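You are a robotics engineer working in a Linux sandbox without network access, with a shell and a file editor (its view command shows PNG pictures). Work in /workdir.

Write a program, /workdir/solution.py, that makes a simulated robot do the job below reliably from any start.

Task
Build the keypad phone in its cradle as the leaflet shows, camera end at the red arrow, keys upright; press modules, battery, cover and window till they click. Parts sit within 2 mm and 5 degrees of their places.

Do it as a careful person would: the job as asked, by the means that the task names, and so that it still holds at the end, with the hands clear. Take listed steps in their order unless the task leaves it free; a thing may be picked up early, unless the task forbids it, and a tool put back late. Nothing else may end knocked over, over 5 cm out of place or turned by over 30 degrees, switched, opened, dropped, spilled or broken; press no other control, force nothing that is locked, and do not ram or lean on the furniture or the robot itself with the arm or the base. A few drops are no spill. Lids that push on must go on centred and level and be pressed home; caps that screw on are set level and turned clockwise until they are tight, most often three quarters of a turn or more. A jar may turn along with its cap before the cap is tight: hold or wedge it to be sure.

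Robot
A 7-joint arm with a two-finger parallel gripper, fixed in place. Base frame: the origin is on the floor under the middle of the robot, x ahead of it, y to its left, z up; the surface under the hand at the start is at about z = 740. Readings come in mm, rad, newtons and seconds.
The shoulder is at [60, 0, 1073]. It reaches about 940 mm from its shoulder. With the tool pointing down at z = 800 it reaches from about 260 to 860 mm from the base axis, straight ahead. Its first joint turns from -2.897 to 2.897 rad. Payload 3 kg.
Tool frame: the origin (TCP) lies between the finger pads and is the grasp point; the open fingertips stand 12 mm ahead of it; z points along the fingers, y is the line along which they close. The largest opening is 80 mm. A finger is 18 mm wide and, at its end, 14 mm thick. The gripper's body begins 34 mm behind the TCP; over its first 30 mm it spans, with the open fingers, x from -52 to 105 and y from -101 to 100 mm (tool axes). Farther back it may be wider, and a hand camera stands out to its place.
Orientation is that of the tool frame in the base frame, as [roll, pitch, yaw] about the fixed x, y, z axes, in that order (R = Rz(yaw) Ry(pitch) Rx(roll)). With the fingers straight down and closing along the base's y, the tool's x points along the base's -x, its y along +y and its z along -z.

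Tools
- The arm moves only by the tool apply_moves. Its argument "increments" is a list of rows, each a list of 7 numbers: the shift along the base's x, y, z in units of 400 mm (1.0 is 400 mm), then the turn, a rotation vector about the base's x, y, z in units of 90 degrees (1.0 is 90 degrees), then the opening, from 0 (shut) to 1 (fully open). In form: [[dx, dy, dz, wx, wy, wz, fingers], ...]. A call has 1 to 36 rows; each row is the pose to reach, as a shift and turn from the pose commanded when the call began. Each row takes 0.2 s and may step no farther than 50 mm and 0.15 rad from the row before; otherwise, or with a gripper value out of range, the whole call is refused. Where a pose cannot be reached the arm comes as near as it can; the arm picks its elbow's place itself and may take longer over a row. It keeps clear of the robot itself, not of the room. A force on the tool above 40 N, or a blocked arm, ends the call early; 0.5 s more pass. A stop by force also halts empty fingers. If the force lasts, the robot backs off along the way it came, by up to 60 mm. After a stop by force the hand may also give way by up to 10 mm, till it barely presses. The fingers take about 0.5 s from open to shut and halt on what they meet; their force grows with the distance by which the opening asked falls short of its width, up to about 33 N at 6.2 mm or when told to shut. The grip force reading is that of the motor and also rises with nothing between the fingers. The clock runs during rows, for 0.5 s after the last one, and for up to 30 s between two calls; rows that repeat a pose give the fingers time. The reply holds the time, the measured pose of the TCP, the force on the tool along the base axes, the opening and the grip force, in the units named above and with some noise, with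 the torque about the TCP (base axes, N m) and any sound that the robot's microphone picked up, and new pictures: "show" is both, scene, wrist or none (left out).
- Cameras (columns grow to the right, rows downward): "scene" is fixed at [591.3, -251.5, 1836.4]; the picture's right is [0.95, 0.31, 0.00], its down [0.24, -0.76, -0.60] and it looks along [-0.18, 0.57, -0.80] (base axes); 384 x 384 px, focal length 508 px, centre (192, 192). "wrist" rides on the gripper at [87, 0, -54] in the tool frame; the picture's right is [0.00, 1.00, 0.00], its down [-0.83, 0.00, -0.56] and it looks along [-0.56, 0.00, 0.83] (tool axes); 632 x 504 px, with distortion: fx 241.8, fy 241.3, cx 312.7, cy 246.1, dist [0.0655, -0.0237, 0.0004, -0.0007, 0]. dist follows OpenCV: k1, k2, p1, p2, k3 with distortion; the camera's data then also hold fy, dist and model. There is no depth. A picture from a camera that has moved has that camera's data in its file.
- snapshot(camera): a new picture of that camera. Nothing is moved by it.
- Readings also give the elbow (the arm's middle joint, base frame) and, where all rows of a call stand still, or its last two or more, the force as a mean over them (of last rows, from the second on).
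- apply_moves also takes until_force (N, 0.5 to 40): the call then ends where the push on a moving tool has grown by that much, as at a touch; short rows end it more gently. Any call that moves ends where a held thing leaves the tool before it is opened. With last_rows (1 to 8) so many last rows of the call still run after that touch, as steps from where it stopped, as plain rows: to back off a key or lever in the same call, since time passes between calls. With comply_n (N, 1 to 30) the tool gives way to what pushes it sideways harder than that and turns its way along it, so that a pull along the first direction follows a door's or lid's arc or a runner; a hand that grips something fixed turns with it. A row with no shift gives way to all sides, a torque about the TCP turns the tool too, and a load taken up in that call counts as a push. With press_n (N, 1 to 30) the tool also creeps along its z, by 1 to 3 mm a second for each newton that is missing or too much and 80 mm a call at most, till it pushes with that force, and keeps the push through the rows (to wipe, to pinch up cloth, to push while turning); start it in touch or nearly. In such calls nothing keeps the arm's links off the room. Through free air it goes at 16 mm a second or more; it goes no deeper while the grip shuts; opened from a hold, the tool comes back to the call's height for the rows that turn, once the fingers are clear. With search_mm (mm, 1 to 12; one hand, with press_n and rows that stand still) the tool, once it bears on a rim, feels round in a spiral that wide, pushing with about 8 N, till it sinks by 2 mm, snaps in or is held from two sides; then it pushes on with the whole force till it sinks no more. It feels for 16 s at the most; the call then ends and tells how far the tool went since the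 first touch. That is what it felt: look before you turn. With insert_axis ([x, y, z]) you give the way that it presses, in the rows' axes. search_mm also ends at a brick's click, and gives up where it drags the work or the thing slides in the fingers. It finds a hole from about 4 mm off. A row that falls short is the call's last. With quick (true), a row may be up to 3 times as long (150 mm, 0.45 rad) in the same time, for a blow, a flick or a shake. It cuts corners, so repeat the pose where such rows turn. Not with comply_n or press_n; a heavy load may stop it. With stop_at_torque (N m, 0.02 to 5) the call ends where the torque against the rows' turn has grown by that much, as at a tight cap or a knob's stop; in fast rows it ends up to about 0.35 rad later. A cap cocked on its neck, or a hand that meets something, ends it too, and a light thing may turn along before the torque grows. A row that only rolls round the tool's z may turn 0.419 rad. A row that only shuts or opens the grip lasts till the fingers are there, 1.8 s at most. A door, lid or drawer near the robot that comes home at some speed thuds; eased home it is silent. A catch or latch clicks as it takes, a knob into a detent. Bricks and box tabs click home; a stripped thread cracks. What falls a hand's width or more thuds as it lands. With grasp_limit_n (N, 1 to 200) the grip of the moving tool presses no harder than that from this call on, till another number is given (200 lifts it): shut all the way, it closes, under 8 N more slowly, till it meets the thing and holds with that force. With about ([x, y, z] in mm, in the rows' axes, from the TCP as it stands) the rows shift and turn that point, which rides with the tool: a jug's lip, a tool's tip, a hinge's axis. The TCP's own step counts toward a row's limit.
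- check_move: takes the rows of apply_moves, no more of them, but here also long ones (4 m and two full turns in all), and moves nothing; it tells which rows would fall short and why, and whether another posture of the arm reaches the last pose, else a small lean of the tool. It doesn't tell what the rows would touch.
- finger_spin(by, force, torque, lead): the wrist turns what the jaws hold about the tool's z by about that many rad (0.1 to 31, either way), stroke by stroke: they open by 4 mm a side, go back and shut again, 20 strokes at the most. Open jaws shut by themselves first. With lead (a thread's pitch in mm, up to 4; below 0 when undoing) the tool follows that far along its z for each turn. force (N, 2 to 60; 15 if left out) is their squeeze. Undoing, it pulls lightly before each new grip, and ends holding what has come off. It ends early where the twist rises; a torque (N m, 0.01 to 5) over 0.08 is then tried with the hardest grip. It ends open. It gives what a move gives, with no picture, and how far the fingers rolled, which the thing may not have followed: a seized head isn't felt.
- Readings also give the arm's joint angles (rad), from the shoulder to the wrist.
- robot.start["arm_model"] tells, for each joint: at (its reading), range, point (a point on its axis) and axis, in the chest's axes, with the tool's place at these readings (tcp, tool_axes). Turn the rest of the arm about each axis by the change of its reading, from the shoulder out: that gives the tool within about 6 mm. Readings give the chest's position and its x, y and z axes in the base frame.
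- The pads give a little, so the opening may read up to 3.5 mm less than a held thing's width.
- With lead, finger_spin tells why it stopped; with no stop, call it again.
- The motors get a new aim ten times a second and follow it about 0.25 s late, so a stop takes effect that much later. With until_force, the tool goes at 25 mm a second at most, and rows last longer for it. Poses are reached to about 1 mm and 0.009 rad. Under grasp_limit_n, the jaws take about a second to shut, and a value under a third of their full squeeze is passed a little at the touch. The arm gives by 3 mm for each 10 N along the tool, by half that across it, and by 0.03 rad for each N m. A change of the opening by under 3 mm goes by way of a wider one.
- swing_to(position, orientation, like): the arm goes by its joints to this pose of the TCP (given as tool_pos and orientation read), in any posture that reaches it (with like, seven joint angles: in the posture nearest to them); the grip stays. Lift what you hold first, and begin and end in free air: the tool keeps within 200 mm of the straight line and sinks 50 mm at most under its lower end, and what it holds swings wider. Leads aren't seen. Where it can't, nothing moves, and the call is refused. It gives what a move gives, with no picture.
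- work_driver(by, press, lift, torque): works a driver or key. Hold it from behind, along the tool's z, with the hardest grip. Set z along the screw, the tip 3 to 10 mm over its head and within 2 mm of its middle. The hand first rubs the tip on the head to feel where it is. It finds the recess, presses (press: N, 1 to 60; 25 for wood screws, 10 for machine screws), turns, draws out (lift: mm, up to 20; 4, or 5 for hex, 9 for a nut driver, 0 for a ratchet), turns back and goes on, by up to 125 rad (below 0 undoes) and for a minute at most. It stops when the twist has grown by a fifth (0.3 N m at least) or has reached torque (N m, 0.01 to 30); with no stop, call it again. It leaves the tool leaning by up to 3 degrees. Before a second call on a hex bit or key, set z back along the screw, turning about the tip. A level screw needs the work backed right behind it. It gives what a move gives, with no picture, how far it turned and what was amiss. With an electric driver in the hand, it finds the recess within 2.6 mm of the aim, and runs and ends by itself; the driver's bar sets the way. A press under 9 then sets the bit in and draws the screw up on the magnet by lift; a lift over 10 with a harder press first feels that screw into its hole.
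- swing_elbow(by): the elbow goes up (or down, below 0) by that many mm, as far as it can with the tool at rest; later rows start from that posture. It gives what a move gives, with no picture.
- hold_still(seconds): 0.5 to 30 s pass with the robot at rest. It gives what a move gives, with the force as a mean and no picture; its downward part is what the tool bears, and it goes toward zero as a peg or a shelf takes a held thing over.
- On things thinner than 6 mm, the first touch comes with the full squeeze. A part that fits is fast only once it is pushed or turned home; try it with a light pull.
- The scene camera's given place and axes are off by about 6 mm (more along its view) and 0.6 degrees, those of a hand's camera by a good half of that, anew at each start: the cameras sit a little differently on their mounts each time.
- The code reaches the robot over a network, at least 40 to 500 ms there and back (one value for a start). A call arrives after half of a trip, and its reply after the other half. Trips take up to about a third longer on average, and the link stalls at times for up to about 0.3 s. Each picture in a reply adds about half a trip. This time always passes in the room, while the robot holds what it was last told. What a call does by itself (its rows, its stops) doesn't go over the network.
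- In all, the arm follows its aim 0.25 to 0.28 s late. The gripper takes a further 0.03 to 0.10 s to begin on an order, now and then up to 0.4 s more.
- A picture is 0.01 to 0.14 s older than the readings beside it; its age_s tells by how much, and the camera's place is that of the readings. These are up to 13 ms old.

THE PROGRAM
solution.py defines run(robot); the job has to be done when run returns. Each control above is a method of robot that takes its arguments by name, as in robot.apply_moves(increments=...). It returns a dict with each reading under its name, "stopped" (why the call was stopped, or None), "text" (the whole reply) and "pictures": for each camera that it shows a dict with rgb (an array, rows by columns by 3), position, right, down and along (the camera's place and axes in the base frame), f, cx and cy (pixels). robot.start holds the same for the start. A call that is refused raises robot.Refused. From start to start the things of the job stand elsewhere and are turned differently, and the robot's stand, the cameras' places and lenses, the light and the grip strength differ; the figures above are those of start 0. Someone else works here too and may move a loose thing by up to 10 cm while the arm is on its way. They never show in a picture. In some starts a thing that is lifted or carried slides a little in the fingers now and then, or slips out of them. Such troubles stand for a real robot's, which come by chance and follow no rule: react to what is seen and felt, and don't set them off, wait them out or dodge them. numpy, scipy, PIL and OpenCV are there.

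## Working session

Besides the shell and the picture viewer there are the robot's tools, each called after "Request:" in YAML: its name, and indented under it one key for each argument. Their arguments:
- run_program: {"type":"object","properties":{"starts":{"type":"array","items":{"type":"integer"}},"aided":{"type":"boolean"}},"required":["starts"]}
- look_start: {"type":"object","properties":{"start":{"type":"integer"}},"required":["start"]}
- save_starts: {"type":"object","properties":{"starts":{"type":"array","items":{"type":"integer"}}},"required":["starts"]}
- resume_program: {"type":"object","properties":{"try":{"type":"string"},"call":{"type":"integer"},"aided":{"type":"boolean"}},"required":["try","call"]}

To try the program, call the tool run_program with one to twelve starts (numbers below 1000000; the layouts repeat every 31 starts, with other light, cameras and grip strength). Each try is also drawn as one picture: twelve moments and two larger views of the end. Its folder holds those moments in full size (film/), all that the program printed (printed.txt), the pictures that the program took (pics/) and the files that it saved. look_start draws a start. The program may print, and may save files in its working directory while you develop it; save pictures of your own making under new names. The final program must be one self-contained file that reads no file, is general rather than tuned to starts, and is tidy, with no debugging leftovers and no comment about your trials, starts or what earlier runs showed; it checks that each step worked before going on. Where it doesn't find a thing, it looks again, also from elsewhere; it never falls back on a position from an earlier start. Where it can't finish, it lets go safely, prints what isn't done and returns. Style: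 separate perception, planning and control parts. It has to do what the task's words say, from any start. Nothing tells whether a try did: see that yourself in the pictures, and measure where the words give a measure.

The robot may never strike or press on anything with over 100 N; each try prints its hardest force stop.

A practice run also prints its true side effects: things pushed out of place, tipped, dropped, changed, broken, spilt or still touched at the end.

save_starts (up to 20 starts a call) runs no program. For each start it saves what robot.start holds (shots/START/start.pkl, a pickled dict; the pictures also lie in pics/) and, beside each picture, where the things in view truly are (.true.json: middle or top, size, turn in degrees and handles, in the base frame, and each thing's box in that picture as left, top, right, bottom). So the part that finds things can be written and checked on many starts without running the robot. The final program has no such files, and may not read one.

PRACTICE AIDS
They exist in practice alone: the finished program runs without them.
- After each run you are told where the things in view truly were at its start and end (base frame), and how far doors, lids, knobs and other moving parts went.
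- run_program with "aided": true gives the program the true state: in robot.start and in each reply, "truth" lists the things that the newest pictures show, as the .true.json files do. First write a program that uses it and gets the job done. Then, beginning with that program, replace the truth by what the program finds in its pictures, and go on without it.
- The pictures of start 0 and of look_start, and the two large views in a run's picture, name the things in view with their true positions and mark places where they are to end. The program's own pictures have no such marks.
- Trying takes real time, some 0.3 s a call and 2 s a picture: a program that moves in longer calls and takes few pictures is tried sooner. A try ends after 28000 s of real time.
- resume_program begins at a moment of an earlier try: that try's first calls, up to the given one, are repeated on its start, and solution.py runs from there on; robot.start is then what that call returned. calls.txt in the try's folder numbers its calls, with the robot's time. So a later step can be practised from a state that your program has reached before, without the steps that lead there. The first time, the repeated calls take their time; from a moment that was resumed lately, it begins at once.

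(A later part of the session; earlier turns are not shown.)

```bash
cd /workdir; cat src/e_scene.py
```

```text
def light_tint(view):
    """The colour of the light, from the palest bright things in the picture."""
    pixels = view.rgb[:320:2, ::2].reshape(-1, 3).astype(float)
    pixels = pixels[(pixels[:, 1] > 0.75 * view.white) & (pixels.max(1) < 250)]
    warmth = pixels[:, 0] / (pixels[:, 2] + 1)
    pale = pixels[warmth <= np.percentile(warmth, 30)]
    return np.median(pale / pale.mean(1)[:, None], 0)


def find_cradle(view, table):
    """The cradle's pose, with y towards its red arrow, or None."""
    for body in candidates(view, CRADLE, np.r_[view.camera[:2, 3], table], 330, LYING, count=4):
        arrow = right_way_round([view], CRADLE, body.pose)
        if body.rating > 0.6 and abs(arrow) > 0.45:
            return body.pose @ level((0, 0, 0), np.pi * (arrow < 0))
    return None


def covers(shape, pose, points, margin=0.0):
    return (np.abs(carry(inverse(pose), points)[..., :2]) < shape.size[:2] / 2 + margin).all(-1)


def overlap(shape, pose, other, other_pose):
    """Whether the middle of either of two things lies within the outline of the other."""
    return covers(shape, pose, other_pose[:3, 3], 2) or covers(other, other_pose, pose[:3, 3], 2)


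def turned_like(shape, pose, model):
    """Of the poses in which a symmetric shape looks the same, that which is turned most like the model."""
    step = 2 * np.pi / shape.symmetry
    return pose @ level((0, 0, 0), step * np.round(wrap(yaw_of(model) - yaw_of(pose)) / step))


def corners_of(shape, pose):
    return box_corners(shape.box(pose))[::2]


def measure(shape, pose, views, blockers=(), shift=(4, 4, 0), spread=LOOSE):
    """The body near this pose that best explains the edges in the views."""
    body = vote(Body(shape, pose, spread), views, shift, min(0.2, 6 / max(shape.size)), blockers)
    return fit([body], views, (2, 1.5, 1.5), blockers)[0]


def recognise(shape, pose, view, relief, blockers):
    """The part in a close view, if it clearly lies flat where it was last known to; else None."""
    ground = relief.under(shape, pose)
    if tilt_of(pose) > 0.15 or abs(pose[2, 3] - ground) > 3:
        return None
    body = measure(shape, flattened(pose, ground), [view], blockers, spread=FLAT)
    sure = body.match > 0.75 and (not shape.legend or right_way_round([view], shape, body.pose) > 0.4)
    return body if sure else None


ROLLS = deg([(0, 0, 0), (90, 0, 0), (180, 0, 0), (-90, 0, 0)])
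UPENDINGS = deg([(0, 90, 0), (0, -90, 0), (0, 0, 90)])


def tumbled(shape, poses, views, relief):
    """The body that best explains the views if a small part lies at about one of the poses, on any of its faces."""
    pivot, spread = shape.size[2] / 2 * UP, np.array([1.5, 1.5, 4, 0.3, 0.2, 0.15])
    rough, fine = (solidity(views, shape, poses[0][:3, 3], width, relief) for width in (1.5, 0.7))

    def best(rate, poses, turns, *how):
        return max((climb(rate, pose @ frame(pivot, turn) @ frame(-pivot), pivot, *how) for pose in poses for turn in turns),
                   key=lambda found: found[0])

    _, pose = best(rough, poses, ROLLS[1:], spread, 4, 48)
    _, pose = best(fine, [pose], [*ROLLS, *UPENDINGS], spread / 2, 4, 64)
    leaning, pose = best(fine, [pose], ROLLS, spread / 3, 5, 64)
    rating, flat = best(fine, [squared_up(pose, pivot)], ROLLS, (0.7, 0.7, 1.5, 1e-6, 1e-6, 0.05), 5, 64)
    body = Body(shape, flat if rating > 0.85 * leaning else pose, STEADY)
    body.rating = max(rating, leaning) + 0.1
    return body


def examine(shape, poses, views, relief):
    """The part as it may lie at a place, however it has fallen, from close views of that place from several sides."""
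    centre = np.r_[poses[0][:2, 3], max(np.median(relief.beneath(shape, poses[0])), relief.scene.table + 8)]
    closer = [pose for _, pose in sorted(guesses(views[0], shape, centre, 18), key=lambda guess: -guess[0])]
    body = pinpoint(shape, poses + closer, views)
    if shape.legend:
        way = right_way_round(views, shape, body.pose)
        body.pose, body.match = body.pose @ level((0, 0, 0), np.pi * (way < 0)), body.match * min(0.5 + 1.5 * abs(way), 1)
    elif body.match < 0.8 and not shape.small:
        body = pinpoint(shape, [body.pose, body.pose @ level((0, 0, 0), np.pi)], views)
    body.rating = body.match
    if shape.small and body.match < 0.8 and len(views) > 2:
        other = tumbled(shape, poses[:2] + closer[:5], views, relief)
        borne = box_corners(shape.box(other.pose))[:, 2].min() > relief.beneath(shape, other.pose).min() - 3.6
        if borne and other.rating > body.rating:
            return other
    return body


def find_mats(points, pale, cell):
    """The two places in a raster where a parts board best covers what is pale (1) and has wood (-1) around it."""
    mats, (u, v) = [], np.moveaxis(grid_points(np.eye(4), 200, 200, 1 / cell)[..., :2], -1, 0)
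    for _ in range(2):
        scores = []
        for yaw in deg(np.arange(-90, 90, 3)):
            c, s = np.cos(yaw), np.sin(yaw)
            beyond = np.maximum(np.abs(c * u + s * v) - MAT.size[0] / 2, np.abs(c * v - s * u) - MAT.size[1] / 2)
            score = slide(pale, np.float32(np.select([beyond < 0, beyond < 12], [1, -1])))
            scores.append((score.max(), yaw, np.unravel_index(score.argmax(), score.shape)))
        _, yaw, best = max(scores)
        mats.append(level(points[best], bearing(points[0, 1] - points[0, 0]) + yaw))
        pale = np.where(covers(MAT, mats[-1], points), np.float32(-1), pale)
    return mats


class Scene:
    """What is known of the table: the poses of the cradle and the parts, and what else stands there."""

    FIELD = (560, 400)      # half the width and depth of the area around the cradle that is mapped
    CELL = 5.0              # of the rasters of the ground
    STAND = 14.0            # the height of the little stands on which parts are laid out

    def __init__(self, cradle):
        self.poses = {CRADLE: cradle}
        self.mats, self.stands = [], []
        self.wood = self.depth = self.clutter = None

    @property
    def table(self):
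        return self.poses[CRADLE][2, 3]

    @property
    def facing(self):
        """The direction of the red arrow."""
        return yaw_of(self.poses[CRADLE]) + np.pi / 2

    def spot(self, across, ahead):
        return carry(self.poses[CRADLE], (across, ahead, 0))

    def boxes(self, without=()):
        return [box for shape, pose in self.poses.items() if shape not in without for box in shape.boxes(pose)]

    def taken(self, shape, pose):
        """Whether something else is known to be at the place where the shape seems to be."""
        return self.depth[self.cells(pose[:3, 3], self.CELL)] > 40 or any(
            overlap(shape, pose, other, there) for other, there in self.poses.items() if other is not shape)

    def raster(self):
        """The points of the field, and how far each lies to the right of and behind the cradle."""
        flat = grid_points(np.eye(4), *self.FIELD, 1 / self.CELL)
        return carry(self.poses[CRADLE], flat), flat[..., 0], flat[..., 1]

    def cells(self, points, cell):
        """Row and column of the points in a raster of the field."""
        flat = carry(inverse(self.poses[CRADLE]), points)[..., :2] + self.FIELD
        return tuple(np.clip(flat[..., k] / cell + 0.5, 0, 2 * self.FIELD[k] / cell).astype(int) for k in (1, 0))

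    def map_ground(self, views):
        """Notes where the bare wood shows, and where the parts boards lie."""
        points, _, behind = self.raster()
        looks, seen = map(np.array, zip(*(top_view(view, points, 1 / self.CELL) for view in views)))
        hues = np.moveaxis(looks[:, 1:], 1, -1)
        wood_hue = np.median(hues[seen & (hues[..., 0] > 0.3)], 0)
        self.wood = (seen & (np.linalg.norm(hues - wood_hue, axis=-1) < 0.5 * wood_hue[0])).any(0)
        self.mats = find_mats(points, np.float32(np.where(self.wood, -1, seen.any(0) & (behind < 160))), self.CELL)
        self.map_clutter()

    def map_clutter(self):
        """Takes all that is neither bare nor known for something that rises from the table: steeply, except
        for the leaflet, which leans back behind the cradle."""
        points, beside, behind = self.raster()
        free = self.wood | (behind < -150)
        for shape, pose in [*self.poses.items(), *((MAT, mat) for mat in self.mats)]:
            free |= covers(shape, pose, points, 12)
        labels = cv2.connectedComponents(cv2.morphologyEx(np.uint8(free), cv2.MORPH_CLOSE, np.ones((5, 5))))[1]
        blocked = labels != labels[self.cells(self.spot(0, 0), self.CELL)]
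        self.depth = cv2.distanceTransform(np.uint8(blocked), cv2.DIST_L2, 5) * self.CELL
        leaning = 1.4 * self.CELL * np.cumsum(blocked & (behind > 0), 0) * blocked
        heights = np.where((np.abs(beside) < 300) & (behind > 0), leaning, 4 * self.depth)
        self.clutter = np.minimum(cv2.dilate(np.float32(heights), np.ones((3, 7))), 300)

    def identify(self, shapes, sights):
        """Looks for the shapes in the sights (view, middle, radius) and notes where they are, the surest first."""
        found, sure = [], set()
        for view, middle, radius in sights:
            for shape in (shape for shape in shapes if shape not in sure):
                low = shape in (SHELL, COVER)
                bodies = candidates(view, shape, np.r_[middle[:2], self.table + (4 if low else self.STAND)],
                                    radius, LOOSE if low else LYING, count=3)
                found += bodies
                sure |= {shape for body in bodies if body.rating > 0.72}
            if len(sure) == len(shapes):
                break
        noted = []
        for alone, body in product((True, False), sorted(found, key=lambda body: -body.rating)):
            if body.shape not in self.poses and (
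                    body.rating > 0.4 and not self.taken(body.shape, body.pose) if alone else body.rating > 0.65):
                body.pose = self.poses[body.shape] = turned_like(body.shape, body.pose, self.poses[CRADLE])
                noted.append(body)
        return noted

    def calibrate(self, parts, far_views, near_views):
        """Fits the camera's seat together with all things, and notes the stands on which the parts lie."""
        bodies = [Body(shape, flattened(pose, self.table), FLAT)
                  for shape, pose in [(CRADLE, self.poses[CRADLE]), *((MAT, mat) for mat in self.mats)]]
        for part in parts:
            standing = part.shape not in (SHELL, COVER) and part.pose[2, 3] > self.table + self.STAND / 4
            bodies.append(Body(part.shape, flattened(part.pose, self.table + self.STAND), (10, 10, 1, 0.002, 0.002, 0.3))
                          if standing else Body(part.shape, part.pose, LOOSE))
        fit(bodies, far_views, (5, 3, 2), calibrate=True)
        covering = [body.shape.box(body.pose) for body in bodies if body.shape in (SHELL, COVER)]
        for view in near_views:
            view.blockers += covering
        fit(bodies, far_views + near_views, (5, 3, 2, 1.5), calibrate=True)
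        self.mats = [body.pose for body in bodies if body.shape is MAT]
        for body in bodies:
            if body.shape is not MAT:
                self.poses[body.shape] = body.pose
            self.note_stand(body.shape, body.pose)
        self.map_clutter()

    def note_stand(self, shape, pose):
        """A part that lies level at the height of a stand shows that there is one."""
        if abs(pose[2, 3] - self.table - self.STAND) < 2.5 and tilt_of(pose) < 0.07:
            half = 0.4 * shape.size[:2]
            self.stands.append(Box(flattened(pose, self.table), (*-half, 0), (*half, self.STAND)))

    def note(self, shape, pose):
        """Notes where a part has been found again; one that is all but level is taken to lie flat on what is under it."""
        if tilt_of(pose) < (0.14 if shape.small else 0.035):
            if Relief(self).under(shape, pose) < pose[2, 3] - 4:
                self.note_stand(shape, flattened(pose, pose[2, 3]))
            ground = Relief(self).under(shape, pose)
            pose = flattened(pose, ground if abs(pose[2, 3] - ground) < 1.5 else pose[2, 3])
        self.poses[shape] = pose


class Relief:
    """The height of the known things at each place on the table."""

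    def __init__(self, scene, without=()):
        self.scene = scene
        self.heights = np.full(2 * np.array(scene.FIELD[::-1]) + 1, scene.table, np.float32)
        boxes = [MAT.box(mat) for mat in scene.mats] + scene.stands + scene.boxes(without)
        for corners in sorted(map(box_corners, boxes), key=lambda corners: corners[:, 2].max()):
            hull = cv2.convexHull(np.column_stack(scene.cells(corners, 1)[::-1]).astype(np.int32))
            cv2.fillConvexPoly(self.heights, hull, float(corners[:, 2].max()))

    def at(self, points):
        return self.heights[self.scene.cells(points, 1)]

    def beneath(self, shape, pose):
        return self.at(grid_points(pose, *(shape.size[:2] / 2 - 2), 0.5))

    def under(self, shape, pose):
        """The height of what would bear the shape."""
        return float(self.beneath(shape, pose).max())

    def clearance(self, points):
        """By how much the points pass over the known things, and over the clutter."""
        clutter = self.scene.table + self.scene.clutter[self.scene.cells(points, self.scene.CELL)]
        return (points[..., 2] - self.at(points)).min(), (points[..., 2] - clutter).min()
```

```bash
cd /workdir; cat src/f_plan.py src/g_arm.py
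```

```text
# ======================================================================================
# Planning
# ======================================================================================

SHOULDER = np.array([60.0, 0.0, 1073.0])
TWIST_MIDDLE, TWIST_SPAN = deg(45), deg(150)

# pose: of the tool in the part's frame; width: of the part between the pads; room: left at each side
# on the way down; cost: how much worse it is than the best grip.
Grip = namedtuple("Grip", "pose width room cost")

# grips: with which the part can be fitted; entry: the height over its seat from which it is let down;
# press: where the fingertips press it, and how far apart; force: with which, at most; clicks: when home.
Step = namedtuple("Step", "shape base seat grips entry press force clicks")

ACROSS, ALONG = deg(270), deg(180)      # the tool's yaw on a part when the fingers close across or along it

LEANS = deg([-20, -10, 0, 10, 20, 32, 43])      # of the hand about its closing axis; beyond these it meets the table
OVERTURN = deg(62)                              # the lean at which a part that lay on its back is let go, just over the table

# Where the fingers can close on a part: x and y, along which of its axes, and on what width.
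Pinch = namedtuple("Pinch", "x y axis width")
COVER_RAILS = [*(Pinch(x, y, 0, 6.4) for x in (-24.8, 24.8) for y in (-40, -25, -10)),
               *(Pinch(x, 28.5, 0, 8.7) for x in (-23.65, 23.65)), Pinch(0, -59.2, 1, 5.55), Pinch(0, 53.45, 1, 17.1)]


def fingertips_at(x, y, height, yaw, lean=0.0):
    """The tool pose that has the lowest edge of the fingertips at this height."""
    return downward((x, y, height + FINGER_WIDTH / 2 * abs(np.sin(lean))), yaw, lean) @ frame((0, 0, -TIP))


def fitting_grips(width, height, yaw, places=(0,)):
    return [Grip(fingertips_at(0, y, height, yaw + flip), width, room, rank / 3 + (3 - room) / 2)
            for rank, y in enumerate(places) for flip in (0, np.pi) for room in (3, 1.5)]


def pinches(shape):
    width, length, height = shape.size
    xs, ys = (np.linspace(-1, 1, 7) * max(0.38 * size, 9) for size in (width, length))
    ys = ys[ys < 3] if shape is BOARD else ys       # beyond its key frame the board is too thin to hold
    return [*(Pinch(0, y, 0, width) for y in ys), *(Pinch(x, 0, 1, length) for x in xs if length < 70),
            Pinch(0, 0, 2, height), *(COVER_RAILS if shape is COVER else ())]


def step(shape, base, y, z, grips, entry=3.5, press=(0, 0), force=12.0, clicks=True):
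    return Step(shape, base, frame((0, y, z)), grips, entry, press, force, clicks)


OFF_CENTRE = (0, -15, 15, -30, 30)
STEPS = [
    step(SHELL, CRADLE, 0, 12, fitting_grips(56, 4.5, ACROSS, OFF_CENTRE), 7.5, (0, 46), 5, clicks=False),
    step(CAMERA, SHELL, 49, 2.2, fitting_grips(12, 3, ACROSS, [-8]), press=(-8, 0)),
    step(PORT, SHELL, -53, 2.2, fitting_grips(28, 3.6, ACROSS), 5, press=(3.5, 0)),
    step(SPEAKER, SHELL, 29, 2.2, fitting_grips(15, 3.6, ALONG)),
    step(MOTOR, SHELL, 11, 2.2, fitting_grips(15, 3, ACROSS)),
    step(BATTERY, SHELL, -21, 2.2, fitting_grips(46, 3.8, ALONG)),
    step(BOARD, SHELL, 0, 7.8, fitting_grips(49.4, 2.6, ACROSS, (-5, -20, -35)), 7, (7, 0), 5, clicks=False),
    step(EARPIECE, BOARD, 53.5, 1.8, fitting_grips(6, 3, ALONG), press=(-4, 0)),
    step(DISPLAY, BOARD, 28.5, 1.8, fitting_grips(42, 3, ACROSS)),
    step(CALL_KEYS, BOARD, -2.3, 1.8, fitting_grips(42, 4, ACROSS), force=4, clicks=False),
    step(NUMBER_KEYS, BOARD, -33.7, 1.8, fitting_grips(42, 4, ACROSS), force=4, clicks=False),
    step(COVER, SHELL, 0, 9.3, fitting_grips(56, 4, ACROSS, OFF_CENTRE), 9, (-5, 46), 25),
    step(WINDOW, COVER, 28.5, 8.6, fitting_grips(44, 0.4, ACROSS), press=(0, 16)),
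]


def spare_reach(tool):
    """How much farther the arm could stretch at this pose of the tool."""
    wrist = carry(tool, (0, 0, -207)) - SHOULDER
    along = wrist @ tool[:3, 2]
    return 712 - np.hypot(along, np.sqrt(wrist @ wrist - along ** 2) - 88)


def outward(tool):
    return bearing(tool[:3, 3] - SHOULDER)


def within_reach(tool):
    """The pose, drawn in towards the shoulder as far as needed."""
    while spare_reach(tool) < 0:
        tool = shifted(tool, -2 * heading(outward(tool)))
    return tool


def tipped_into_reach(tool, pivot):
    """The pose, tipped about the pivot by the few degrees that the arm may need at the end of its reach."""
    for angle in deg(np.arange(0, 4.6, 0.25)):
        tipped = frame(pivot, -angle * heading(outward(tool) + np.pi / 2)) @ frame(-pivot) @ tool
        if spare_reach(tipped) >= 0:
            break
    return tipped


def twist_of(tool):
    """How far the hand is turned from holding its camera towards the robot."""
    return TWIST_MIDDLE + wrap(yaw_of(tool) - outward(tool) - np.pi - TWIST_MIDDLE)


@lru_cache(maxsize=100)
def hand_points(gap):
    """The outermost points of the fingers, the palm, the camera and the wrist, in the tool frame."""
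    tips = [(x, gap / 2 + y, TIP) for x in np.linspace(-9, 9, 7) for y in np.linspace(0, FINGER_THICKNESS, 8)]
    shanks = [(x, gap / 2 + y, -5) for x in (-11, 0, 11) for y in (20, 25)]
    palm = [(x, y, -34) for x in (-35, 0, 35) for y in (50, 75, 101)]
    camera = [(x, y, z) for x, z in ((60, -34), (85, -34), (105, -34), (125, -60)) for y in (0, 25, 50)]
    wrist = [(x, y, z) for x, z in ((-52, -34), (-55, -80), (-60, -130), (-60, -210)) for y in (0, 25, 50)]
    half = np.array(tips + shanks + palm + camera + wrist)
    return np.vstack([half, half * (1, -1, 1)])


def backed_off(tool, height):
    """The pose, higher by that much, on the way that keeps the pads beside what is between them."""
    way = UP - tool[2, 1] * tool[:3, 1]
    return shifted(tool, height * way / way[2])


def fault(tool, gap, relief):
    """How far a pose is from being of use: 0 if the arm reaches it and the hand is clear of everything."""
    things, clutter = relief.clearance(carry(tool, hand_points(gap)))
    twist = abs(twist_of(tool) - TWIST_MIDDLE) - TWIST_SPAN
    return max(-spare_reach(tool), 0) + 100 * max(twist, 0) + 3 * max(0.3 - things, 0) + max(-clutter, 0)


def grip_cost(grip, pose, relief, misses):
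    """misses: the poses of the tool at which it has failed to take the part."""
    tool = pose @ grip.pose
    failures = sum(apart(tool, miss) < 5 and abs(tool[:3, 1] @ miss[:3, 1]) > 0.9 for miss in misses)
    return grip.cost + 0.3 * abs(twist_of(tool)) + 10 * fault(tool, grip.width + 2 * grip.room, relief) + 4 * failures


def best_fitting_grip(step, pose, goal, relief, misses=()):
    """(cost, grip) for taking the part from its pose straight to its seat."""
    def cost(grip):
        tool = tipped_into_reach(raised(goal @ grip.pose, 10), goal[:3, 3])
        return grip_cost(grip, pose, relief, misses) + 0.3 * abs(twist_of(tool)) + 10 * fault(tool, grip.width, relief)
    return min(((cost(grip), grip) for grip in step.grips), key=lambda option: option[0])


def setting_down(shape, held, gap):
    """The tool's pose over the place where it lays a held part down, as level as the hand can get that."""
    if held[2, 2] > -0.4 and abs(held[1, 0]) < 0.7:     # tumbled, and not held by its ends: no lean would right it
        lean = 0
    elif held[2, 2] > 0.6:
        lean = OVERTURN
    else:
        lean = np.clip(np.arctan2(held[0, 2], -held[2, 2]), LEANS[0], LEANS[-1])
    tool = downward((0, 0, 0), 0, lean)
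    corners = box_corners(shape.box(tool @ held))
    ground = min(corners[:, 2].min(), carry(tool, hand_points(gap))[:, 2].min() - 0.3)
    return inverse(level((*corners.mean(0)[:2], ground), yaw_of(tool @ held))) @ tool


def pad_area(shape, grip, pinch):
    """With how much of a pad this pose of the tool covers the part's side, where that is less."""
    y, x, z = np.meshgrid(np.array([-0.5, 0.5]) * pinch.width, np.linspace(-8, 8, 9), np.linspace(-6.75, TIP - 0.25, 38))
    within = np.abs(carry(grip, np.stack([x, y, z], -1)) - shape.size[2] / 2 * UP) < shape.size / 2
    return np.delete(within, pinch.axis, -1).all(-1).sum((0, 2)).min()


def closing_lines(axis):
    """The directions along which to close on a part that slopes along this axis, with how far they are off it."""
    slope = np.arcsin(np.clip(axis[2], -1, 1))
    for skew in {min(limit, abs(slope) * (abs(slope) > 0.05)) for limit in (0, 0.13, 0.26)}:
        rise = slope - np.sign(slope) * skew
        if abs(rise) < 0.7:
            yield from ((side * (np.cos(rise) * heading(bearing(axis)) + np.sin(rise) * UP), skew) for side in (1, -1))


def moving_grips(shape, pose, relief, caution):
    """All kinds of grips with which the part can be taken as it lies, and be laid down more nearly flat."""
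    for pinch in pinches(shape):
        middle = carry(pose, (pinch.x, pinch.y, shape.size[2] / 2))
        for (closing, skew), lean, depth, room in product(closing_lines(pose[:3, pinch.axis]), LEANS, (0.5, 2, 4, 9), (3, 1.5)):
            out = unit(np.cross(UP, closing))
            tool = frame(middle, np.c_[out, closing, np.cross(out, closing)]) @ frame(turn=(0, lean, 0)) @ frame((0, 0, depth - TIP))
            sunk = max(0.5 - relief.clearance(carry(tool, hand_points(pinch.width + 2 * room)))[0], 0)
            for lift in (sunk, sunk - 1.5):
                grip = inverse(pose) @ backed_off(tool, lift)
                area = pad_area(shape, grip, pinch)
                if area >= 6:
                    left = setting_down(shape, inverse(grip), pinch.width) @ inverse(grip)
                    tilt = tilt_of(left if pinch.axis == 0 or tilt_of(pose) < 1.2 else pose)
                    cost = 2 * abs(lean) + np.hypot(pinch.x, pinch.y) / 20 + (3 - room) / 2 + caution * max(50 / area - 1, 0)
                    cost += 8 * tilt - 4 * skew + min(box_corners(shape.box(left))[:, 2].min(), 8) / 2
                    yield Grip(grip, pinch.width, room, cost)
                    break


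def choose_grip(step, pose, goal, relief, misses):
    """A grip for the part, and whether it can be fitted with that or has to be laid down somewhere else first."""
    cost, grip = best_fitting_grip(step, pose, goal, relief, misses)
    if tilt_of(pose) > (0.14 if step.shape in (SHELL, COVER) else 0.02) or covers(CRADLE, relief.scene.poses[CRADLE], pose[:3, 3]):
        cost = np.inf
    if cost > 6:
        options = [(grip_cost(other, pose, relief, misses) + 3, other)
                   for other in moving_grips(step.shape, pose, relief, 1 + 2 * len(misses))]
        other_cost, other = min(options, key=lambda option: option[0], default=(np.inf, None))
        if other_cost < cost:
            return other, False
    return grip, cost < np.inf


def choose_drag(shape, pose, relief, misses):
    """For a part that is hemmed in: the tool's pose for pressing on it, and the shift that draws it into the open."""
    centre, half = pose @ frame(shape.size[2] / 2 * UP), shape.size[np.abs(pose[2, :3]).argmax()] / 2
    floor, facing = centre[2, 3] - half + 2, relief.scene.facing
    own, around = (grid_points(centre, *(shape.size[:2] / 2 + margin), 0.5) for margin in (-1, 18))
    pads = [(np.hypot(x, y) / 30, fingertips_at(*centre[:2, 3], centre[2, 3] + half + 0.5, facing + turn) @ frame((x, y, 0)))
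            for turn, x, y in product(deg(np.arange(0, 360, 45)), (0, -8, 8), (0, -12, 12))]
    pads = [(cost, pad) for cost, pad in pads if fault(pad, 0, relief) < 2]
    options = []
    for turn, length in product(deg(np.arange(0, 360, 30)), (15, 30, 50, 100)):
        shift = length * heading(facing + turn)
        stages = np.linspace(0, 1, 9)[:, None] * shift
        barred = np.maximum(relief.at(own + stages[:, None, None]) - floor, 0).sum((1, 2))
        if barred.max() <= barred[0] + 1:
            effort = 10 * np.mean(relief.at(around + 0.6 * shift) > floor) + length / 100
            options += [(cost + effort + 2 * sum(apart(shifted(pad, shift), miss) < 20 for miss in misses), pad, stages)
                        for cost, pad in pads]
    for _, pad, stages in sorted(options, key=lambda option: option[0]):
        if all(fault(shifted(pad, stage), 0, relief) < 2 for stage in stages):
            return pad, stages[-1]
    return None, None


def choose_spot(step, held, gap, start, goal, relief, tried):
    """The tool's pose at a free, flat place near by where the held part can be laid down and then gripped for fitting.
    tried: the poses at which it has been laid down before."""
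    scene, half, letting_go = relief.scene, step.shape.size[:2] / 2, setting_down(step.shape, held, gap)
    hull = cv2.convexHull(np.float32(np.vstack([corners_of(MAT, mat)[:, :2] for mat in scene.mats])))
    places = grid_points(frame(scene.spot(0, 0)), 420, 420, 1 / 8).reshape(-1, 3)
    places = places[[cv2.pointPolygonTest(hull, place[:2].tolist(), True) > min(half) + 5 for place in places]]
    ways = np.linalg.norm(places - start[:3, 3], axis=1) + np.linalg.norm(places - goal[:3, 3], axis=1)
    ways += sum(150 * covers(step.shape, pose, places, min(half) + 5) for pose in tried)
    room = np.array([24, 24 if step.grips[0].width != step.shape.size[0] and half[1] < 30 else 6])
    options = []
    for turn in deg([0, 180, 90, -90]):
        lying = level((0, 0, 0), yaw_of(goal) + turn)
        bearing_points, free_points = (grid_points(lying, *size, 1 / 5).reshape(-1, 3) for size in (half + 4, half + room))
        heights = relief.at(places[:, None] + bearing_points).min(1)
        usable = (relief.at(places[:, None] + free_points).max(1) < heights + 0.5) & (heights < scene.table + 8)
        for index in sorted(np.flatnonzero(usable), key=ways.__getitem__)[::3][:60]:
            pose = shifted(lying, (*places[index, :2], heights[index]))
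            cost = (ways[index] / 100 + 10 * fault(raised(pose @ letting_go, 0.5), gap + 6, relief)
                    + min(best_fitting_grip(step, pose, goal, relief)[0], 10)
                    + 3 * (step.shape is CAMERA and heights[index] > scene.table + 1))      # its back is as pale as a parts board
            options.append((cost, pose @ letting_go))
    return min(options, key=lambda option: option[0])[1] if options else None


def overlook(point, distance, facing):
    """A tool pose that has the point in the middle of the camera's free field, as steeply as the reach allows."""
    sighted = carry(CAMERA_SEAT, np.array([0, -0.3, 0.955]) * distance)
    for lean in deg(np.arange(18, -1, -3)):
        turn = downward((0, 0, 0), facing + np.pi, lean)
        tool = shifted(turn, point - carry(turn, sighted))
        if spare_reach(tool) > 0:
            break
    return within_reach(tool)


def close_view(point, facing, relief):
    """A tool pose with the camera close above the point, turned aside or drawn back where it has to be."""
    options = [downward(point + height * UP, facing + np.pi + turn) @ frame((-62, 0, 0))
               for height in (42, 80) for turn in deg([0, 60, -60, 90, -90])]
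    tool = min(options, key=lambda tool: fault(tool, 80, relief))
    return clear_of_things(within_reach(raised(tool, max(-spare_reach(tool), 0))), relief)


def side_views(point, relief):
    """Tool poses, over the point, from which the camera looks at it from all the sides that are free."""
    tools = [within_reach(downward(point + 45 * UP, bearing(point - SHOULDER) + np.pi + twist)) for twist in deg([-75, 45, 165])]
    return [clear for tool, clear in zip(tools, (clear_of_things(tool, relief) for tool in tools)) if clear[2, 3] < tool[2, 3] + 40]


def clear_of_things(tool, relief):
    return raised(tool, max(10 - min(relief.clearance(carry(tool, hand_points(80)))), 0))


def sweep(start, goal):
    """Poses along the straight line between two, turning the way round that the wrist allows."""
    spin = twist_of(goal) - twist_of(start) + wrap(outward(goal) - outward(start))
    tip = turn_of(level((0, 0, 0), -spin) @ goal @ inverse(start))
    shift = goal[:3, 3] - start[:3, 3]
    count = int(max(np.linalg.norm(shift) / 8, abs(spin) / 0.04, np.linalg.norm(tip) / 0.04)) + 1
    return [frame(start[:3, 3] + k * shift, (level((0, 0, 0), k * spin) @ frame(turn=k * tip) @ start)[:3, :3])
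            for k in np.linspace(0, 1, count + 1)]


def route(start, goal, points, margin, relief):
    """The poses across from over the start to over the goal, so high that the points that ride with the tool
    pass everything by the margin.  Where that is lower, the hand turns at a place nearer to the robot."""
    height = max(start[2, 3], goal[2, 3])
    start, goal = raised(start, height - start[2, 3]), raised(goal, height - goal[2, 3])
    options = []
    for retreat in (0, 70, 140):
        middle = (start[:3, 3] + goal[:3, 3]) / 2 - retreat * heading(relief.scene.facing)
        stops = [start, frame(middle, start[:3, :3]), frame(middle, goal[:3, :3]), goal] if retreat else [start, goal]
        poses = [pose for here, there in zip(stops, stops[1:]) for pose in sweep(here, there)]
        things, clutter = relief.clearance(np.array([carry(pose, points) for pose in poses]))
        lift = max(margin - things, -clutter, 0)
        strain = max(-min(map(spare_reach, poses)) - 3, 0) + 100 * any(
            abs(twist_of(pose) - TWIST_MIDDLE) > TWIST_SPAN + 0.1 for pose in poses)
        options.append((lift + retreat / 8 + 5 * strain, [raised(pose, lift) for pose in poses]))
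        if options[0][0] < 10:
            break
    return min(options, key=lambda option: option[0])[1]


# ======================================================================================
# Control
# ======================================================================================

class Arm:
    """The robot, moved by absolute poses of its tool."""

    GIVE = 0.3              # mm by which the arm gives along the tool for each newton

    def __init__(self, robot):
        self.robot, self.mount = robot, Mount()
        self.chance = np.random.default_rng(0)
        self.bias = np.zeros(3)
        self.opening = min(robot.start["finger_gap"], 80.0)
        self.snaps = self.pops = 0
        self.read(robot.start)
        self.aim = self.tool

    def read(self, reply):
        """Takes in a reply.  The tool's pose is kept in the frame in which the hand camera's place is given."""
        self.reply, self.gap, self.view = reply, reply["finger_gap"], None
        self.joints = np.array(reply["joint angles"])
        self.force = np.array(reply.get("mean force") or reply["contact_force"], float)
        text = reply.get("text") or ""
        heard = " ".join(line for line in text.splitlines() if line.startswith("heard"))
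        self.snaps += heard.count("snap") + heard.count("click")
        self.pops += heard.count("pop")
        self.halted = bool(reply.get("stopped")) or "out of reach" in text
        picture = (reply.get("pictures") or {}).get("wrist")
        if picture is None:
            self.tool = frame(reply["tool_pos"] + self.bias, Rotation.from_euler("xyz", reply["orientation"]).as_matrix())
        else:
            self.view = View(picture, self.gap, self.mount)
            self.tool, self.bias = self.view.tool, self.view.tool[:3, 3] - reply["tool_pos"]

    def rows_to(self, poses):
        return [[*((pose[:3, 3] - self.aim[:3, 3]) / 400).tolist(),
                 *(turn_of(pose[:3, :3] @ self.aim[:3, :3].T) / (np.pi / 2)).tolist(),
                 float(np.clip(self.opening / 80, 0, 1))] for pose in poses]

    def send(self, poses, **options):
        """One call.  Rows count from the pose last commanded, which is not reported and so is followed here."""
        self.read(self.robot.apply_moves(increments=self.rows_to(poses), **options))
        loaded = np.linalg.norm(self.force) > 2.5
        if self.halted:
            self.aim = self.tool
        elif "press_n" in options:
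            self.aim = raised(self.tool, -self.GIVE * self.force[2])
        elif loaded:
            self.aim = poses[-1]
        else:
            lag = offset(self.tool, poses[-1])
            lag *= 0.35 if np.linalg.norm(lag[:3]) < 2 else 1
            self.aim = poses[-1] @ frame(lag[:3], lag[3:])
        return not self.halted

    def move(self, *waypoints, step=40.0, turn=0.13, opening=None, rest=0, look=False, **options):
        """Goes through the waypoints in straight lines; tells whether nothing halted it."""
        if opening is not None:
            self.opening = opening
        poses = interpolate([self.aim, *waypoints], step, turn) or [self.aim]
        poses += poses[-1:] * max(rest, look)
        while poses:
            batch, poses = poses[:36], poses[36:]
            if not self.send(batch, **({"show": "wrist"} if look and not poses else {}), **options):
                return False
        return True

    def glide(self, *waypoints, step=4.0, **options):
        """Like move, but with the compliant controller, whose short steps land more exactly."""
        return self.move(*waypoints, step=step, comply_n=30, **options)

    def look(self, *waypoints, **options):
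        self.move(*waypoints, look=True, **options)
        if self.view is None:
            self.move(look=True)
        return self.view

    def settle(self, target, tolerance=0.2, lever=20.0, tries=10):
        """Brings the tool to rest on the target.  Tiny steps are not followed, so each try swings out and back."""
        self.glide(target, rest=1)
        for count in range(tries):
            error = offset(self.tool, target)
            if np.hypot(*error[:2]) + lever * max(abs(error[5]) - 0.004, 0) < tolerance * (1 + count / tries):
                return True
            aim = self.aim @ frame(-error[:3] / (1.5 + count), -error[3:] / (1.5 + count))
            swing = self.chance.choice((-1, 1), 3) * self.chance.uniform(1.3, 2.5, 3)
            swing[:2] *= np.abs(self.tool[:2, 3] - target[:2, 3]) > tolerance / 2
            self.send([shifted(aim, (*swing[:2], 0)), aim], comply_n=30)
        return False

    def reach_down(self, target):
        """Lowers the open fingers round a part; tells whether they got there without meeting anything."""
        if not self.move(backed_off(target, 2), step=2.5, until_force=4):
            return False
        self.glide(target, rest=2)
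        for _ in range(4):
            error = offset(self.tool, target)
            if abs(error[2]) < 0.25 and abs(error[1]) < 0.6 or self.force[2] > 2:
                break
            self.send([raised(self.aim, 2), self.aim @ frame(-error[:3] / 2)], comply_n=30)
        return abs(offset(self.tool, target)[2]) < 1

    def bear_down(self, force, lowest):
        """Goes down in short steps until the tool pushes with the force, is as low as that, or something clicks."""
        snaps = self.snaps
        for _ in range(30):
            missing = force - self.force[2]
            if missing <= 0 or self.snaps > snaps or self.tool[2, 3] <= lowest:
                break
            stride = max(0.8, 0.25 * missing * (self.force[2] > 2))
            if not self.glide(raised(self.aim, -stride), rest=2):
                break
        return self.snaps > snaps

    def wiggle(self, radius):
        """Rubs round in a widening spiral at the same height, and comes back."""
        centre = self.aim
        self.glide(*(shifted(centre, radius * min(0.5 + k / 16, 1) * heading(k * np.pi / 4)) for k in range(16)),
                   centre, rest=2)

    def shut(self, force):
        self.move(opening=0, grasp_limit_n=force, rest=6, look=True)

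    def let_go(self, back=-0.4):
        """Takes the push off what is held and comes back by so much more; then opens a little and rises clear of it."""
        if self.force[2] > 1.5:
            self.glide(raised(self.aim, self.GIVE * self.force[2] + back), rest=2)
        self.move(opening=self.gap + 3, rest=3)
        released = self.tool
        self.rise()
        return released

    def rise(self, by=12.0):
        self.move(raised(self.aim, by), step=4)
```

```bash
cd /workdir; cat src/h_job.py
```

```text
# ======================================================================================
# The job
# ======================================================================================

# The part in the hand: its pose in the tool frame, and the view of it as the fingers had just shut.
Hold = namedtuple("Hold", "shape pose view")

GRIP_FORCE = 22.0

# Places to look at, to the right of and behind the cradle's middle, and how far the hand is turned for that.
SURVEY = [(-185, -60, 0), (185, -60, 0), (40, -50, deg(-60)), (-40, -50, deg(60))]
FARTHER = [(-300, 20, 0), (300, 20, 0), (-150, -170, 0), (150, -170, 0)]


def lift_of(shape, pose, seat):
    """How far the highest corner of a part's underside stands over its seat."""
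    return (corners_of(shape, pose)[:, 2] - seat[2, 3]).max()


def is_seated(body, seat):
    error = offset(body.pose, seat)
    return (body.match > 0.4 and np.hypot(*error[:2]) < 1.5 and abs(error[5]) < deg(3)
            and (error[2] if body.shape.small else lift_of(body.shape, body.pose, seat)) < 1.1)


def is_near(shape, pose, seat):
    error = offset(pose, seat)
    return np.hypot(*error[:2]) < 6 and abs(error[5]) < 0.3 and lift_of(shape, pose, seat) < 7


class Assembler:
    """Does the steps of the leaflet one by one, and checks each."""

    def __init__(self, robot):
        self.arm, self.start = Arm(robot), robot.start
        self.scene, self.hold, self.unheard = None, None, 0
        self.done, self.astray, self.stuck = set(), set(), set()
        self.attempts, self.snaps_at_grasp, self.spots = Counter(), Counter(), defaultdict(list)
        self.misses, self.phone_views = [], []

    def seat(self, step):
        return self.scene.poses[step.base] @ step.seat

    def travel(self, target, opening=None, look=False):
        """Goes up, across and down to the target, just high enough to pass over everything."""
        arm, hold = self.arm, self.hold
        points = hand_points(round(arm.gap if opening is None else opening))
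        if hold:
            underside = grid_points(hold.pose, *(hold.shape.size[:2] / 2 + 4), 0.25).reshape(-1, 3)
            points = np.vstack([points, underside, box_corners(hold.shape.box(hold.pose))])
        relief = Relief(self.scene, [hold.shape] if hold else [])
        poses = route(arm.aim, target, points, 6 if hold else 10, relief)
        across = poses[0], poses[0], *poses[3:-1:3], poses[-1], poses[-1]
        if relief.clearance(carry(target, points))[1] < 0:
            return arm.move(*across, step=25, opening=opening) and arm.move(target, step=5, until_force=4, look=look)
        return arm.move(*across, target, step=25, opening=opening, look=look)

    def look_from(self, target, opening=80):
        self.travel(target, opening, look=True)
        return self.arm.view or self.arm.look()

    # ---- finding things ------------------------------------------------------------------

    def find_cradle(self):
        """Looks down on where the scene camera points, then around that."""
        arm, camera = self.arm, self.start["pictures"]["scene"]
        table = 740.0
        middle = camera["position"] + camera["along"] * (table - camera["position"][2]) / camera["along"][2]
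        for turn, nearer in product(deg([0, -18, 18, -36, 36]), (1, 0.8)):
            point = carry(level((0, 0, 0), turn), middle * (nearer, nearer, 1))
            view = arm.look(overlook(point, 360, bearing(point)), opening=80)
            arm.mount.tint = light_tint(view)
            pose = find_cradle(view, table)
            if pose is not None:
                return flattened(pose, table), view
        return None, None

    def feel_table(self, cradle):
        """The table's height, from a touch on the cradle's plate."""
        arm, plate = self.arm, CRADLE.faces[0].z
        touch = within_reach(cradle @ fingertips_at(0, 0, plate, ACROSS))
        arm.move(raised(touch, 40), raised(touch, 14), opening=10)
        arm.move(raised(touch, -14), step=1.5, until_force=2)
        arm.glide(raised(arm.aim, -2), step=1, rest=2)
        table = arm.tool[2, 3] - TIP - plate
        arm.rise(30)
        return table

    def survey(self):
        """Finds the cradle and the parts, and calibrates the hand camera on them."""
        arm = self.arm
        cradle, first = self.find_cradle()
        if cradle is None:
            return False
        scene = self.scene = Scene(cradle)
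        far = [arm.look(overlook(scene.spot(x, y), 295, scene.facing + turn)) for x, y, turn in SURVEY]
        body = Body(CRADLE, cradle, (20, 20, 3, 0.001, 0.001, 0.1))
        fit([body], [first], (3, 2))
        fit([body], [first, *far], (12, 8, 5, 3), calibrate=True)
        near = [arm.look(within_reach(body.pose @ fingertips_at(0, 0, 100, ACROSS + turn) @ frame((-55, 0, 0))))
                for turn in deg([70, -70, 0])]
        table = self.feel_table(flattened(body.pose, body.pose[2, 3]))
        body = Body(CRADLE, body.pose, FLAT, prior=flattened(body.pose, table))
        fit([body], [first, *far], (5, 3, 2), calibrate=True)
        scene.poses[CRADLE] = flattened(body.pose, table)
        scene.map_ground([first, *far])
        parts = scene.identify([step.shape for step in STEPS], self.sights(far))
        scene.calibrate([part for part in parts if part.rating > 0.55], [first, *far], near)
        self.phone_views = near[-1:]
        return True

    def look_round(self, busy):
        """Brings the places of the parts that wait for their turn up to date, since someone may have moved one."""
        scene = self.scene
        views = [self.look_from(overlook(scene.spot(x, y), 295, scene.facing + turn)) for x, y, turn in SURVEY[:2]]
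        waiting = [step.shape for step in STEPS if step.shape not in self.done and step.shape is not busy]
        for shape in (shape for shape in waiting if shape in scene.poses):
            if fit([Body(shape, scene.poses[shape], LYING)], views, (3, 2, 1.5))[0].match < 0.5:
                del scene.poses[shape]
        scene.identify([shape for shape in waiting if shape not in scene.poses], self.sights(views))

    def sights(self, views):
        return [(view, self.scene.spot(175 * np.sign(x), -40), 240) for view, (x, _, _) in zip(views, SURVEY)]

    def likely_places(self, step, last):
        """Rough poses of a missing part, in groups by place: round where it was last known, then all over the table."""
        scene, shape, seat = self.scene, step.shape, self.seat(step)
        outlooks = [(last[:3, 3], 200, turn, 110) for turn in deg([0, 60])] if last is not None else []
        outlooks += [(scene.spot(x, y), 295, turn, 200) for x, y, turn in SURVEY + FARTHER]
        for point, distance, turn, radius in outlooks:
            point = np.r_[point[:2], scene.table + 9]
            view = self.look_from(clear_of_things(overlook(point, distance, scene.facing + turn), Relief(scene)))
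            found = guesses(view, shape, point, radius)
            if distance > 200:
                yield from grouped([(score, pose) for score, pose in found if not scene.taken(shape, pose)
                                    and spare_reach(downward(pose[:3, 3], 0)) > -20], shape)[:2]
            else:
                if apart(seat, frame(point)) < radius + 30:
                    found += [*guesses(view, shape, seat[:3, 3], 60), (0.4, seat)]
                yield from grouped(found, shape)[:3]

    def track_down(self, step, last):
        """Looks from all sides at one likely place after the other; returns the views that show the part, or None."""
        scene, shape = self.scene, step.shape
        seen, best = [], (0.5, None, None)
        for poses in self.likely_places(step, last):
            if any(apart(poses[0], pose) < 6 for pose in seen):
                continue
            seen.append(poses[0])
            scene.poses[shape] = poses[0]
            relief = Relief(scene)
            point = np.r_[poses[0][:2, 3], max(carry(poses[0], shape.face_z * UP)[2], relief.at(poses[0][:3, 3]))]
            views = [self.look_from(tool) for tool in (close_view(point, scene.facing, relief), *side_views(point, relief))]
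            del scene.poses[shape]
            body = examine(shape, poses, views, Relief(scene))
            expected = last is not None and apart(body.pose, last) < 25 and len(self.misses) < 2
            rating = body.rating + 0.15 * (expected or shape in (SHELL, BOARD, COVER))
            best = max(best, (rating, body.pose, views), key=lambda option: option[0])
            if rating > 0.72:
                break
        _, pose, views = best
        if views:
            scene.note(shape, turned_like(shape, pose, self.seat(step)) if tilt_of(pose) < 1.2 else pose)
        return views

    def sight(self, step):
        """Brings the pose of a loose part up to date; returns the close views that show it, or None if it can't be found."""
        scene, shape = self.scene, step.shape
        last = scene.poses.get(shape)
        if last is not None and shape not in self.astray:
            view = self.look_from(close_view(last[:3, 3], scene.facing, Relief(scene)))
            body = recognise(shape, last, view, Relief(scene, [shape]), scene.boxes(without=[shape]))
            if body:
                scene.poses[shape] = body.pose
                return [view]
        self.astray.discard(shape)
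        scene.poses.pop(shape, None)
        return self.track_down(step, last)

    def find_base(self, shape, views):
        """Brings the pose of something that parts are built onto up to date, and that of the parts clicked into it."""
        scene = self.scene
        body = Body(shape, scene.poses[shape], (1, 1, *FLAT[2:5], 0.02))
        fit([body], views, (4, 3, 2, 1.5), scene.boxes(without=[shape, *([self.hold.shape] if self.hold else [])]))
        scene.poses[shape] = body.pose
        for step in STEPS:
            if step.base is shape and step.clicks and step.shape in self.done:
                scene.poses[step.shape] = self.seat(step)
        return body

    # ---- handling parts ------------------------------------------------------------------

    def grasp(self, shape, grip, views):
        """Takes a part that was just seen in the views; tells whether it is in the hand."""
        arm, scene = self.arm, self.scene
        pose, blockers = scene.poses[shape], scene.boxes(without=[shape])
        target = pose @ grip.pose
        hover = box_corners(shape.box(pose))[:, 2].max() + 3 - carry(target, hand_points(grip.width))[:, 2].min()
        view = self.look_from(backed_off(target, max(hover, 8)), grip.width + 2 * grip.room)
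        if view.faces(pose):
            body = measure(shape, pose, [*views, view], blockers, spread=FLAT if tilt_of(pose) < 1e-3 else STEADY)
            if fit([Body(shape, body.pose, FLAT)], [view], (1.5,), blockers)[0].match < 0.35 and not self.misses:
                self.misses.append(target)
                return False
            pose = scene.poses[shape] = body.pose
        self.misses.append(target)
        if not arm.reach_down(pose @ grip.pose):
            arm.rise()
            return False
        arm.shut(GRIP_FORCE)
        if not max(grip.width - 7, 1) < arm.gap < grip.width + 2.5:
            arm.let_go()
            return False
        self.misses, self.snaps_at_grasp[shape] = [], arm.snaps
        lying = offset(pose, arm.tool @ inverse(grip.pose))
        across = np.abs(grip.pose[:3, 1]) > 0.5
        lying[:3][across], lying[3:][~across] = 0, 0
        expected = arm.tool @ inverse(grip.pose) @ frame(lying[:3], lying[3:])
        spread = (*np.where(across, 1, 0.002), 1e-4, 1e-4, 0.01)
        held = fit([Body(shape, expected, spread)], [arm.view], (3, 2, 1.5), blockers)[0]
        self.hold = Hold(shape, inverse(arm.tool) @ held.pose, arm.view)
        return True

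    def bring(self, target, look=False):
        """Carries the held part to the target; if it falls on the way, notes about where."""
        arm, hold, start = self.arm, self.hold, self.arm.tool
        for _ in range(2):
            arrived = self.travel(target, look=look)
            if not arrived:
                arm.move(rest=4)
            if abs(arm.gap - hold.view.gap) > min(3, hold.view.gap / 2):
                back = (start - arm.tool)[:3, 3] * min(40 / max(apart(start, arm.tool), 1), 1)
                self.scene.poses[hold.shape] = flattened(shifted(arm.tool @ hold.pose, back), self.scene.table)
                self.astray.add(hold.shape)
                self.hold = None
                arm.rise(30)
            if arrived or not self.hold:
                break
        return arrived and bool(self.hold)

    def release(self, back=-0.4):
        self.scene.poses[self.hold.shape] = self.arm.let_go(back) @ self.hold.pose
        self.hold = None

    def lay_down(self, step):
        """Puts the held part on a free spot from which it can be taken afresh, or failing that where the hand is."""
        arm, hold = self.arm, self.hold
        spot = choose_spot(step, hold.pose, round(arm.gap), arm.tool @ hold.pose, self.seat(step),
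                           Relief(self.scene, [hold.shape]), self.spots[hold.shape])
        if spot is not None and self.bring(raised(spot, 5)):
            arm.bear_down(2, spot[2, 3] - 4)
        elif self.hold:
            arm.move(raised(arm.aim, self.scene.table - arm.aim[2, 3]), step=2.5, until_force=2)
        if self.hold:
            self.release(0.6)
            self.spots[hold.shape].append(flattened(self.scene.poses[hold.shape], 0))

    def drag(self, shape):
        """Draws a part into the open under the shut fingertips; False if there is no way to."""
        arm, scene = self.arm, self.scene
        pad, shift = choose_drag(shape, scene.poses[shape], Relief(scene, [shape]), self.misses)
        if pad is None:
            return False
        self.misses.append(shifted(pad, shift))
        self.travel(raised(pad, 10), opening=0)
        arm.move(raised(pad, -10), step=2.5, until_force=2)
        arm.move(shifted(arm.aim, shift), step=3, press_n=4, comply_n=10)
        arm.rise(20)
        scene.poses[shape] = shifted(scene.poses[shape], shift)
        return True

    def insert(self, step):
        """Carries the held part to its seat and lets it down there; not if it has slid in the fingers or the way is barred."""
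        arm = self.arm

        def over_seat(height):
            place = raised(self.seat(step), height)
            return tipped_into_reach(place @ inverse(self.hold.pose), place[:3, 3])

        if not self.bring(over_seat(step.entry + 6.5), look=True):
            return False
        view, (shape, before, first_view) = arm.view, self.hold
        pose = slid_pose(shape, before, first_view, view)
        moved = np.linalg.norm(corners_of(shape, pose) - corners_of(shape, before), axis=1).max()
        self.hold = Hold(shape, pose, view)
        if moved > 1.2 and self.attempts[shape] < 6:
            return False
        view.blockers.append(step.shape.box(view.tool @ pose, 0.5))
        self.find_base(step.base, [*self.phone_views, view])
        arm.settle(over_seat(step.entry), 0.2, max(step.shape.size) / 2)
        arm.bear_down(3, over_seat(-1.5)[2, 3])
        self.release()
        return True

    def inspect(self, step):
        """Looks at a part that lies at its seat, from the side and from above, and at what it is built onto."""
        scene, shape = self.scene, step.shape
        aside = within_reach(self.seat(step) @ fingertips_at(0, 0, 16, ACROSS))
        views = [self.look_from(aside), self.look_from(close_view(self.seat(step)[:3, 3], scene.facing, Relief(scene)))]
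        self.phone_views = views[1:]
        self.find_base(step.base, views)
        blockers = scene.boxes(without=[shape])
        body = max((measure(shape, pose, views, blockers, (3, 3, 2)) for pose in (scene.poses[shape], self.seat(step))),
                   key=lambda body: body.match)
        scene.poses[shape] = body.pose
        return body, views

    def push_home(self, step, rub):
        """Presses a part with the fingertips; one that lies beside its seat is first drawn there with a light push."""
        arm, seat = self.arm, self.seat(step)
        pose = self.scene.poses[step.shape]
        pad = fingertips_at(0, step.press[0], step.shape.size[2], ACROSS)
        start, end = (tipped_into_reach(flattened(p, seat[2, 3]) @ pad, seat[:3, 3]) for p in (pose, seat))
        lift, lowest = max(lift_of(step.shape, pose, seat), 1.5), end[2, 3] - 1
        self.travel(raised(start, lift + 4), opening=step.press[1])
        arm.glide(raised(start, lift + 1.5), rest=1)
        snaps = arm.snaps
        if rub and not arm.bear_down(2.5, lowest):
            arm.glide(raised(end, arm.aim[2, 3] - end[2, 3]), step=0.8, turn=0.02, rest=2)
            if arm.snaps == snaps and arm.force[2] > 1.5:
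                arm.wiggle(1.8)
        if arm.snaps == snaps:
            arm.bear_down(step.force, lowest)
        if arm.snaps > snaps:
            arm.glide(raised(arm.aim, -1.5), rest=2)
        arm.rise()

    def secure(self, step):
        """Sees to it that a part at its seat is home; tells whether it is."""
        arm, shape = self.arm, step.shape
        for pushes in range(4):
            body, views = self.inspect(step)
            seat = self.seat(step)
            near = body.match > 0.3 and is_near(shape, body.pose, seat)
            clicked = arm.snaps > self.snaps_at_grasp[shape] and (pushes > 0 or body.pose[2, 3] < seat[2, 3] + 1.1)
            if near and (clicked if step.clicks else is_seated(body, seat)):
                self.done.add(shape)
                self.scene.poses[shape] = flattened(seat if step.clicks else body.pose, seat[2, 3])
                if any(other.base is shape for other in STEPS):
                    self.find_base(shape, views)
                self.review(views)
                return True
            if pushes == 3 or not near:
                return False
            self.push_home(step, rub=pushes > 0 or apart(body.pose, seat) > 0.7)

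    def review(self, views):
        """Checks that the keypads, which only lie in their places, are still there until they are covered."""
        scene = self.scene
        for step in STEPS:
            shape = step.shape
            if shape in (CALL_KEYS, NUMBER_KEYS) and shape in self.done and COVER not in self.done:
                body = measure(shape, scene.poses[shape], views, scene.boxes(without=[shape]), (2, 2, 1))
                if not is_seated(body, self.seat(step)):
                    self.done.remove(shape)
                    self.astray.add(shape)

    def clicks_missing(self):
        """How many more parts have gone in than were heard to click and not heard to come loose."""
        return sum(step.clicks for step in STEPS if step.shape in self.done) - (self.arm.snaps - self.arm.pops + self.unheard)

    def press_again(self):
        """After something has come loose, presses the parts that lie open until the clicks add up.
        If they don't, a part that is seen to be out of its seat has to be fitted again."""
        fitted = [step for step in STEPS if step.shape in self.done]
        exposed = [step for index, step in enumerate(fitted) if step.clicks and not any(
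            covers(later.shape, self.seat(later), self.seat(step)[:3, 3]) for later in fitted[index + 1:])]
        for _ in range(3):
            pops = self.arm.pops
            for step in exposed:
                if self.clicks_missing() > 0:
                    self.push_home(step, rub=False)
            if self.arm.pops == pops:
                break
        for step in exposed:
            if self.clicks_missing() > 0 and not is_seated(self.inspect(step)[0], self.seat(step)):
                self.done.remove(step.shape)
                self.snaps_at_grasp[step.shape] = self.arm.snaps
        self.unheard += self.clicks_missing()

    def attempt(self, step):
        """One go at a step, from wherever its part lies now; False if that can't be found."""
        scene, shape = self.scene, step.shape
        self.attempts[shape] += 1
        if self.attempts[shape] % 4 == 2:
            self.look_round(shape)
        views = self.sight(step)
        if views is None:
            return False
        pose, seat = scene.poses[shape], self.seat(step)
        if shape is COVER and self.attempts[shape] > 1 and apart(pose, seat) > 110:
            self.review([self.look_from(close_view(seat[:3, 3], scene.facing, Relief(scene)))])
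            if not self.done >= {CALL_KEYS, NUMBER_KEYS}:
                return True
        if shape in self.stuck or not is_near(shape, pose, seat):
            relief = Relief(scene, [shape])
            grip, fitting = choose_grip(step, pose, seat, relief, self.misses)
            hemmed = len(self.misses) % 3 == 2 or fault(pose @ grip.pose, grip.width + 2 * grip.room, relief) > 5
            if hemmed and self.drag(shape) or not self.grasp(shape, grip, views):
                self.astray.add(shape)
                return True
            self.stuck.discard(shape)
            if not (fitting and self.insert(step)):
                if self.hold:
                    self.lay_down(step)
                return True
        if not self.secure(step):
            self.stuck.add(shape)
            self.astray.add(shape)
        return True

    def build(self):
        """Returns what is left undone."""
        going = self.survey()
        while going and len(self.done) < len(STEPS):
            step = next(step for step in STEPS if step.shape not in self.done)
            going = self.attempts[step.shape] < 16 and self.attempt(step)
            if step.shape in self.done:
                self.press_again()
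        return [step.shape.name for step in STEPS if step.shape not in self.done]

    def withdraw(self):
        if self.scene:
            self.travel(downward(self.scene.spot(0, -100) + 170 * UP, self.scene.facing + np.pi), opening=80)


def run(robot):
    assembler = Assembler(robot)
    left = assembler.build()
    assembler.withdraw()
    print("Not done: " + ", ".join(left) if left else "The phone is assembled.")
```

```bash
cd /workdir; cat src/*.py > solution.py; python -m py_compile solution.py && echo ok; rm -rf __pycache__
```

```text
ok
```

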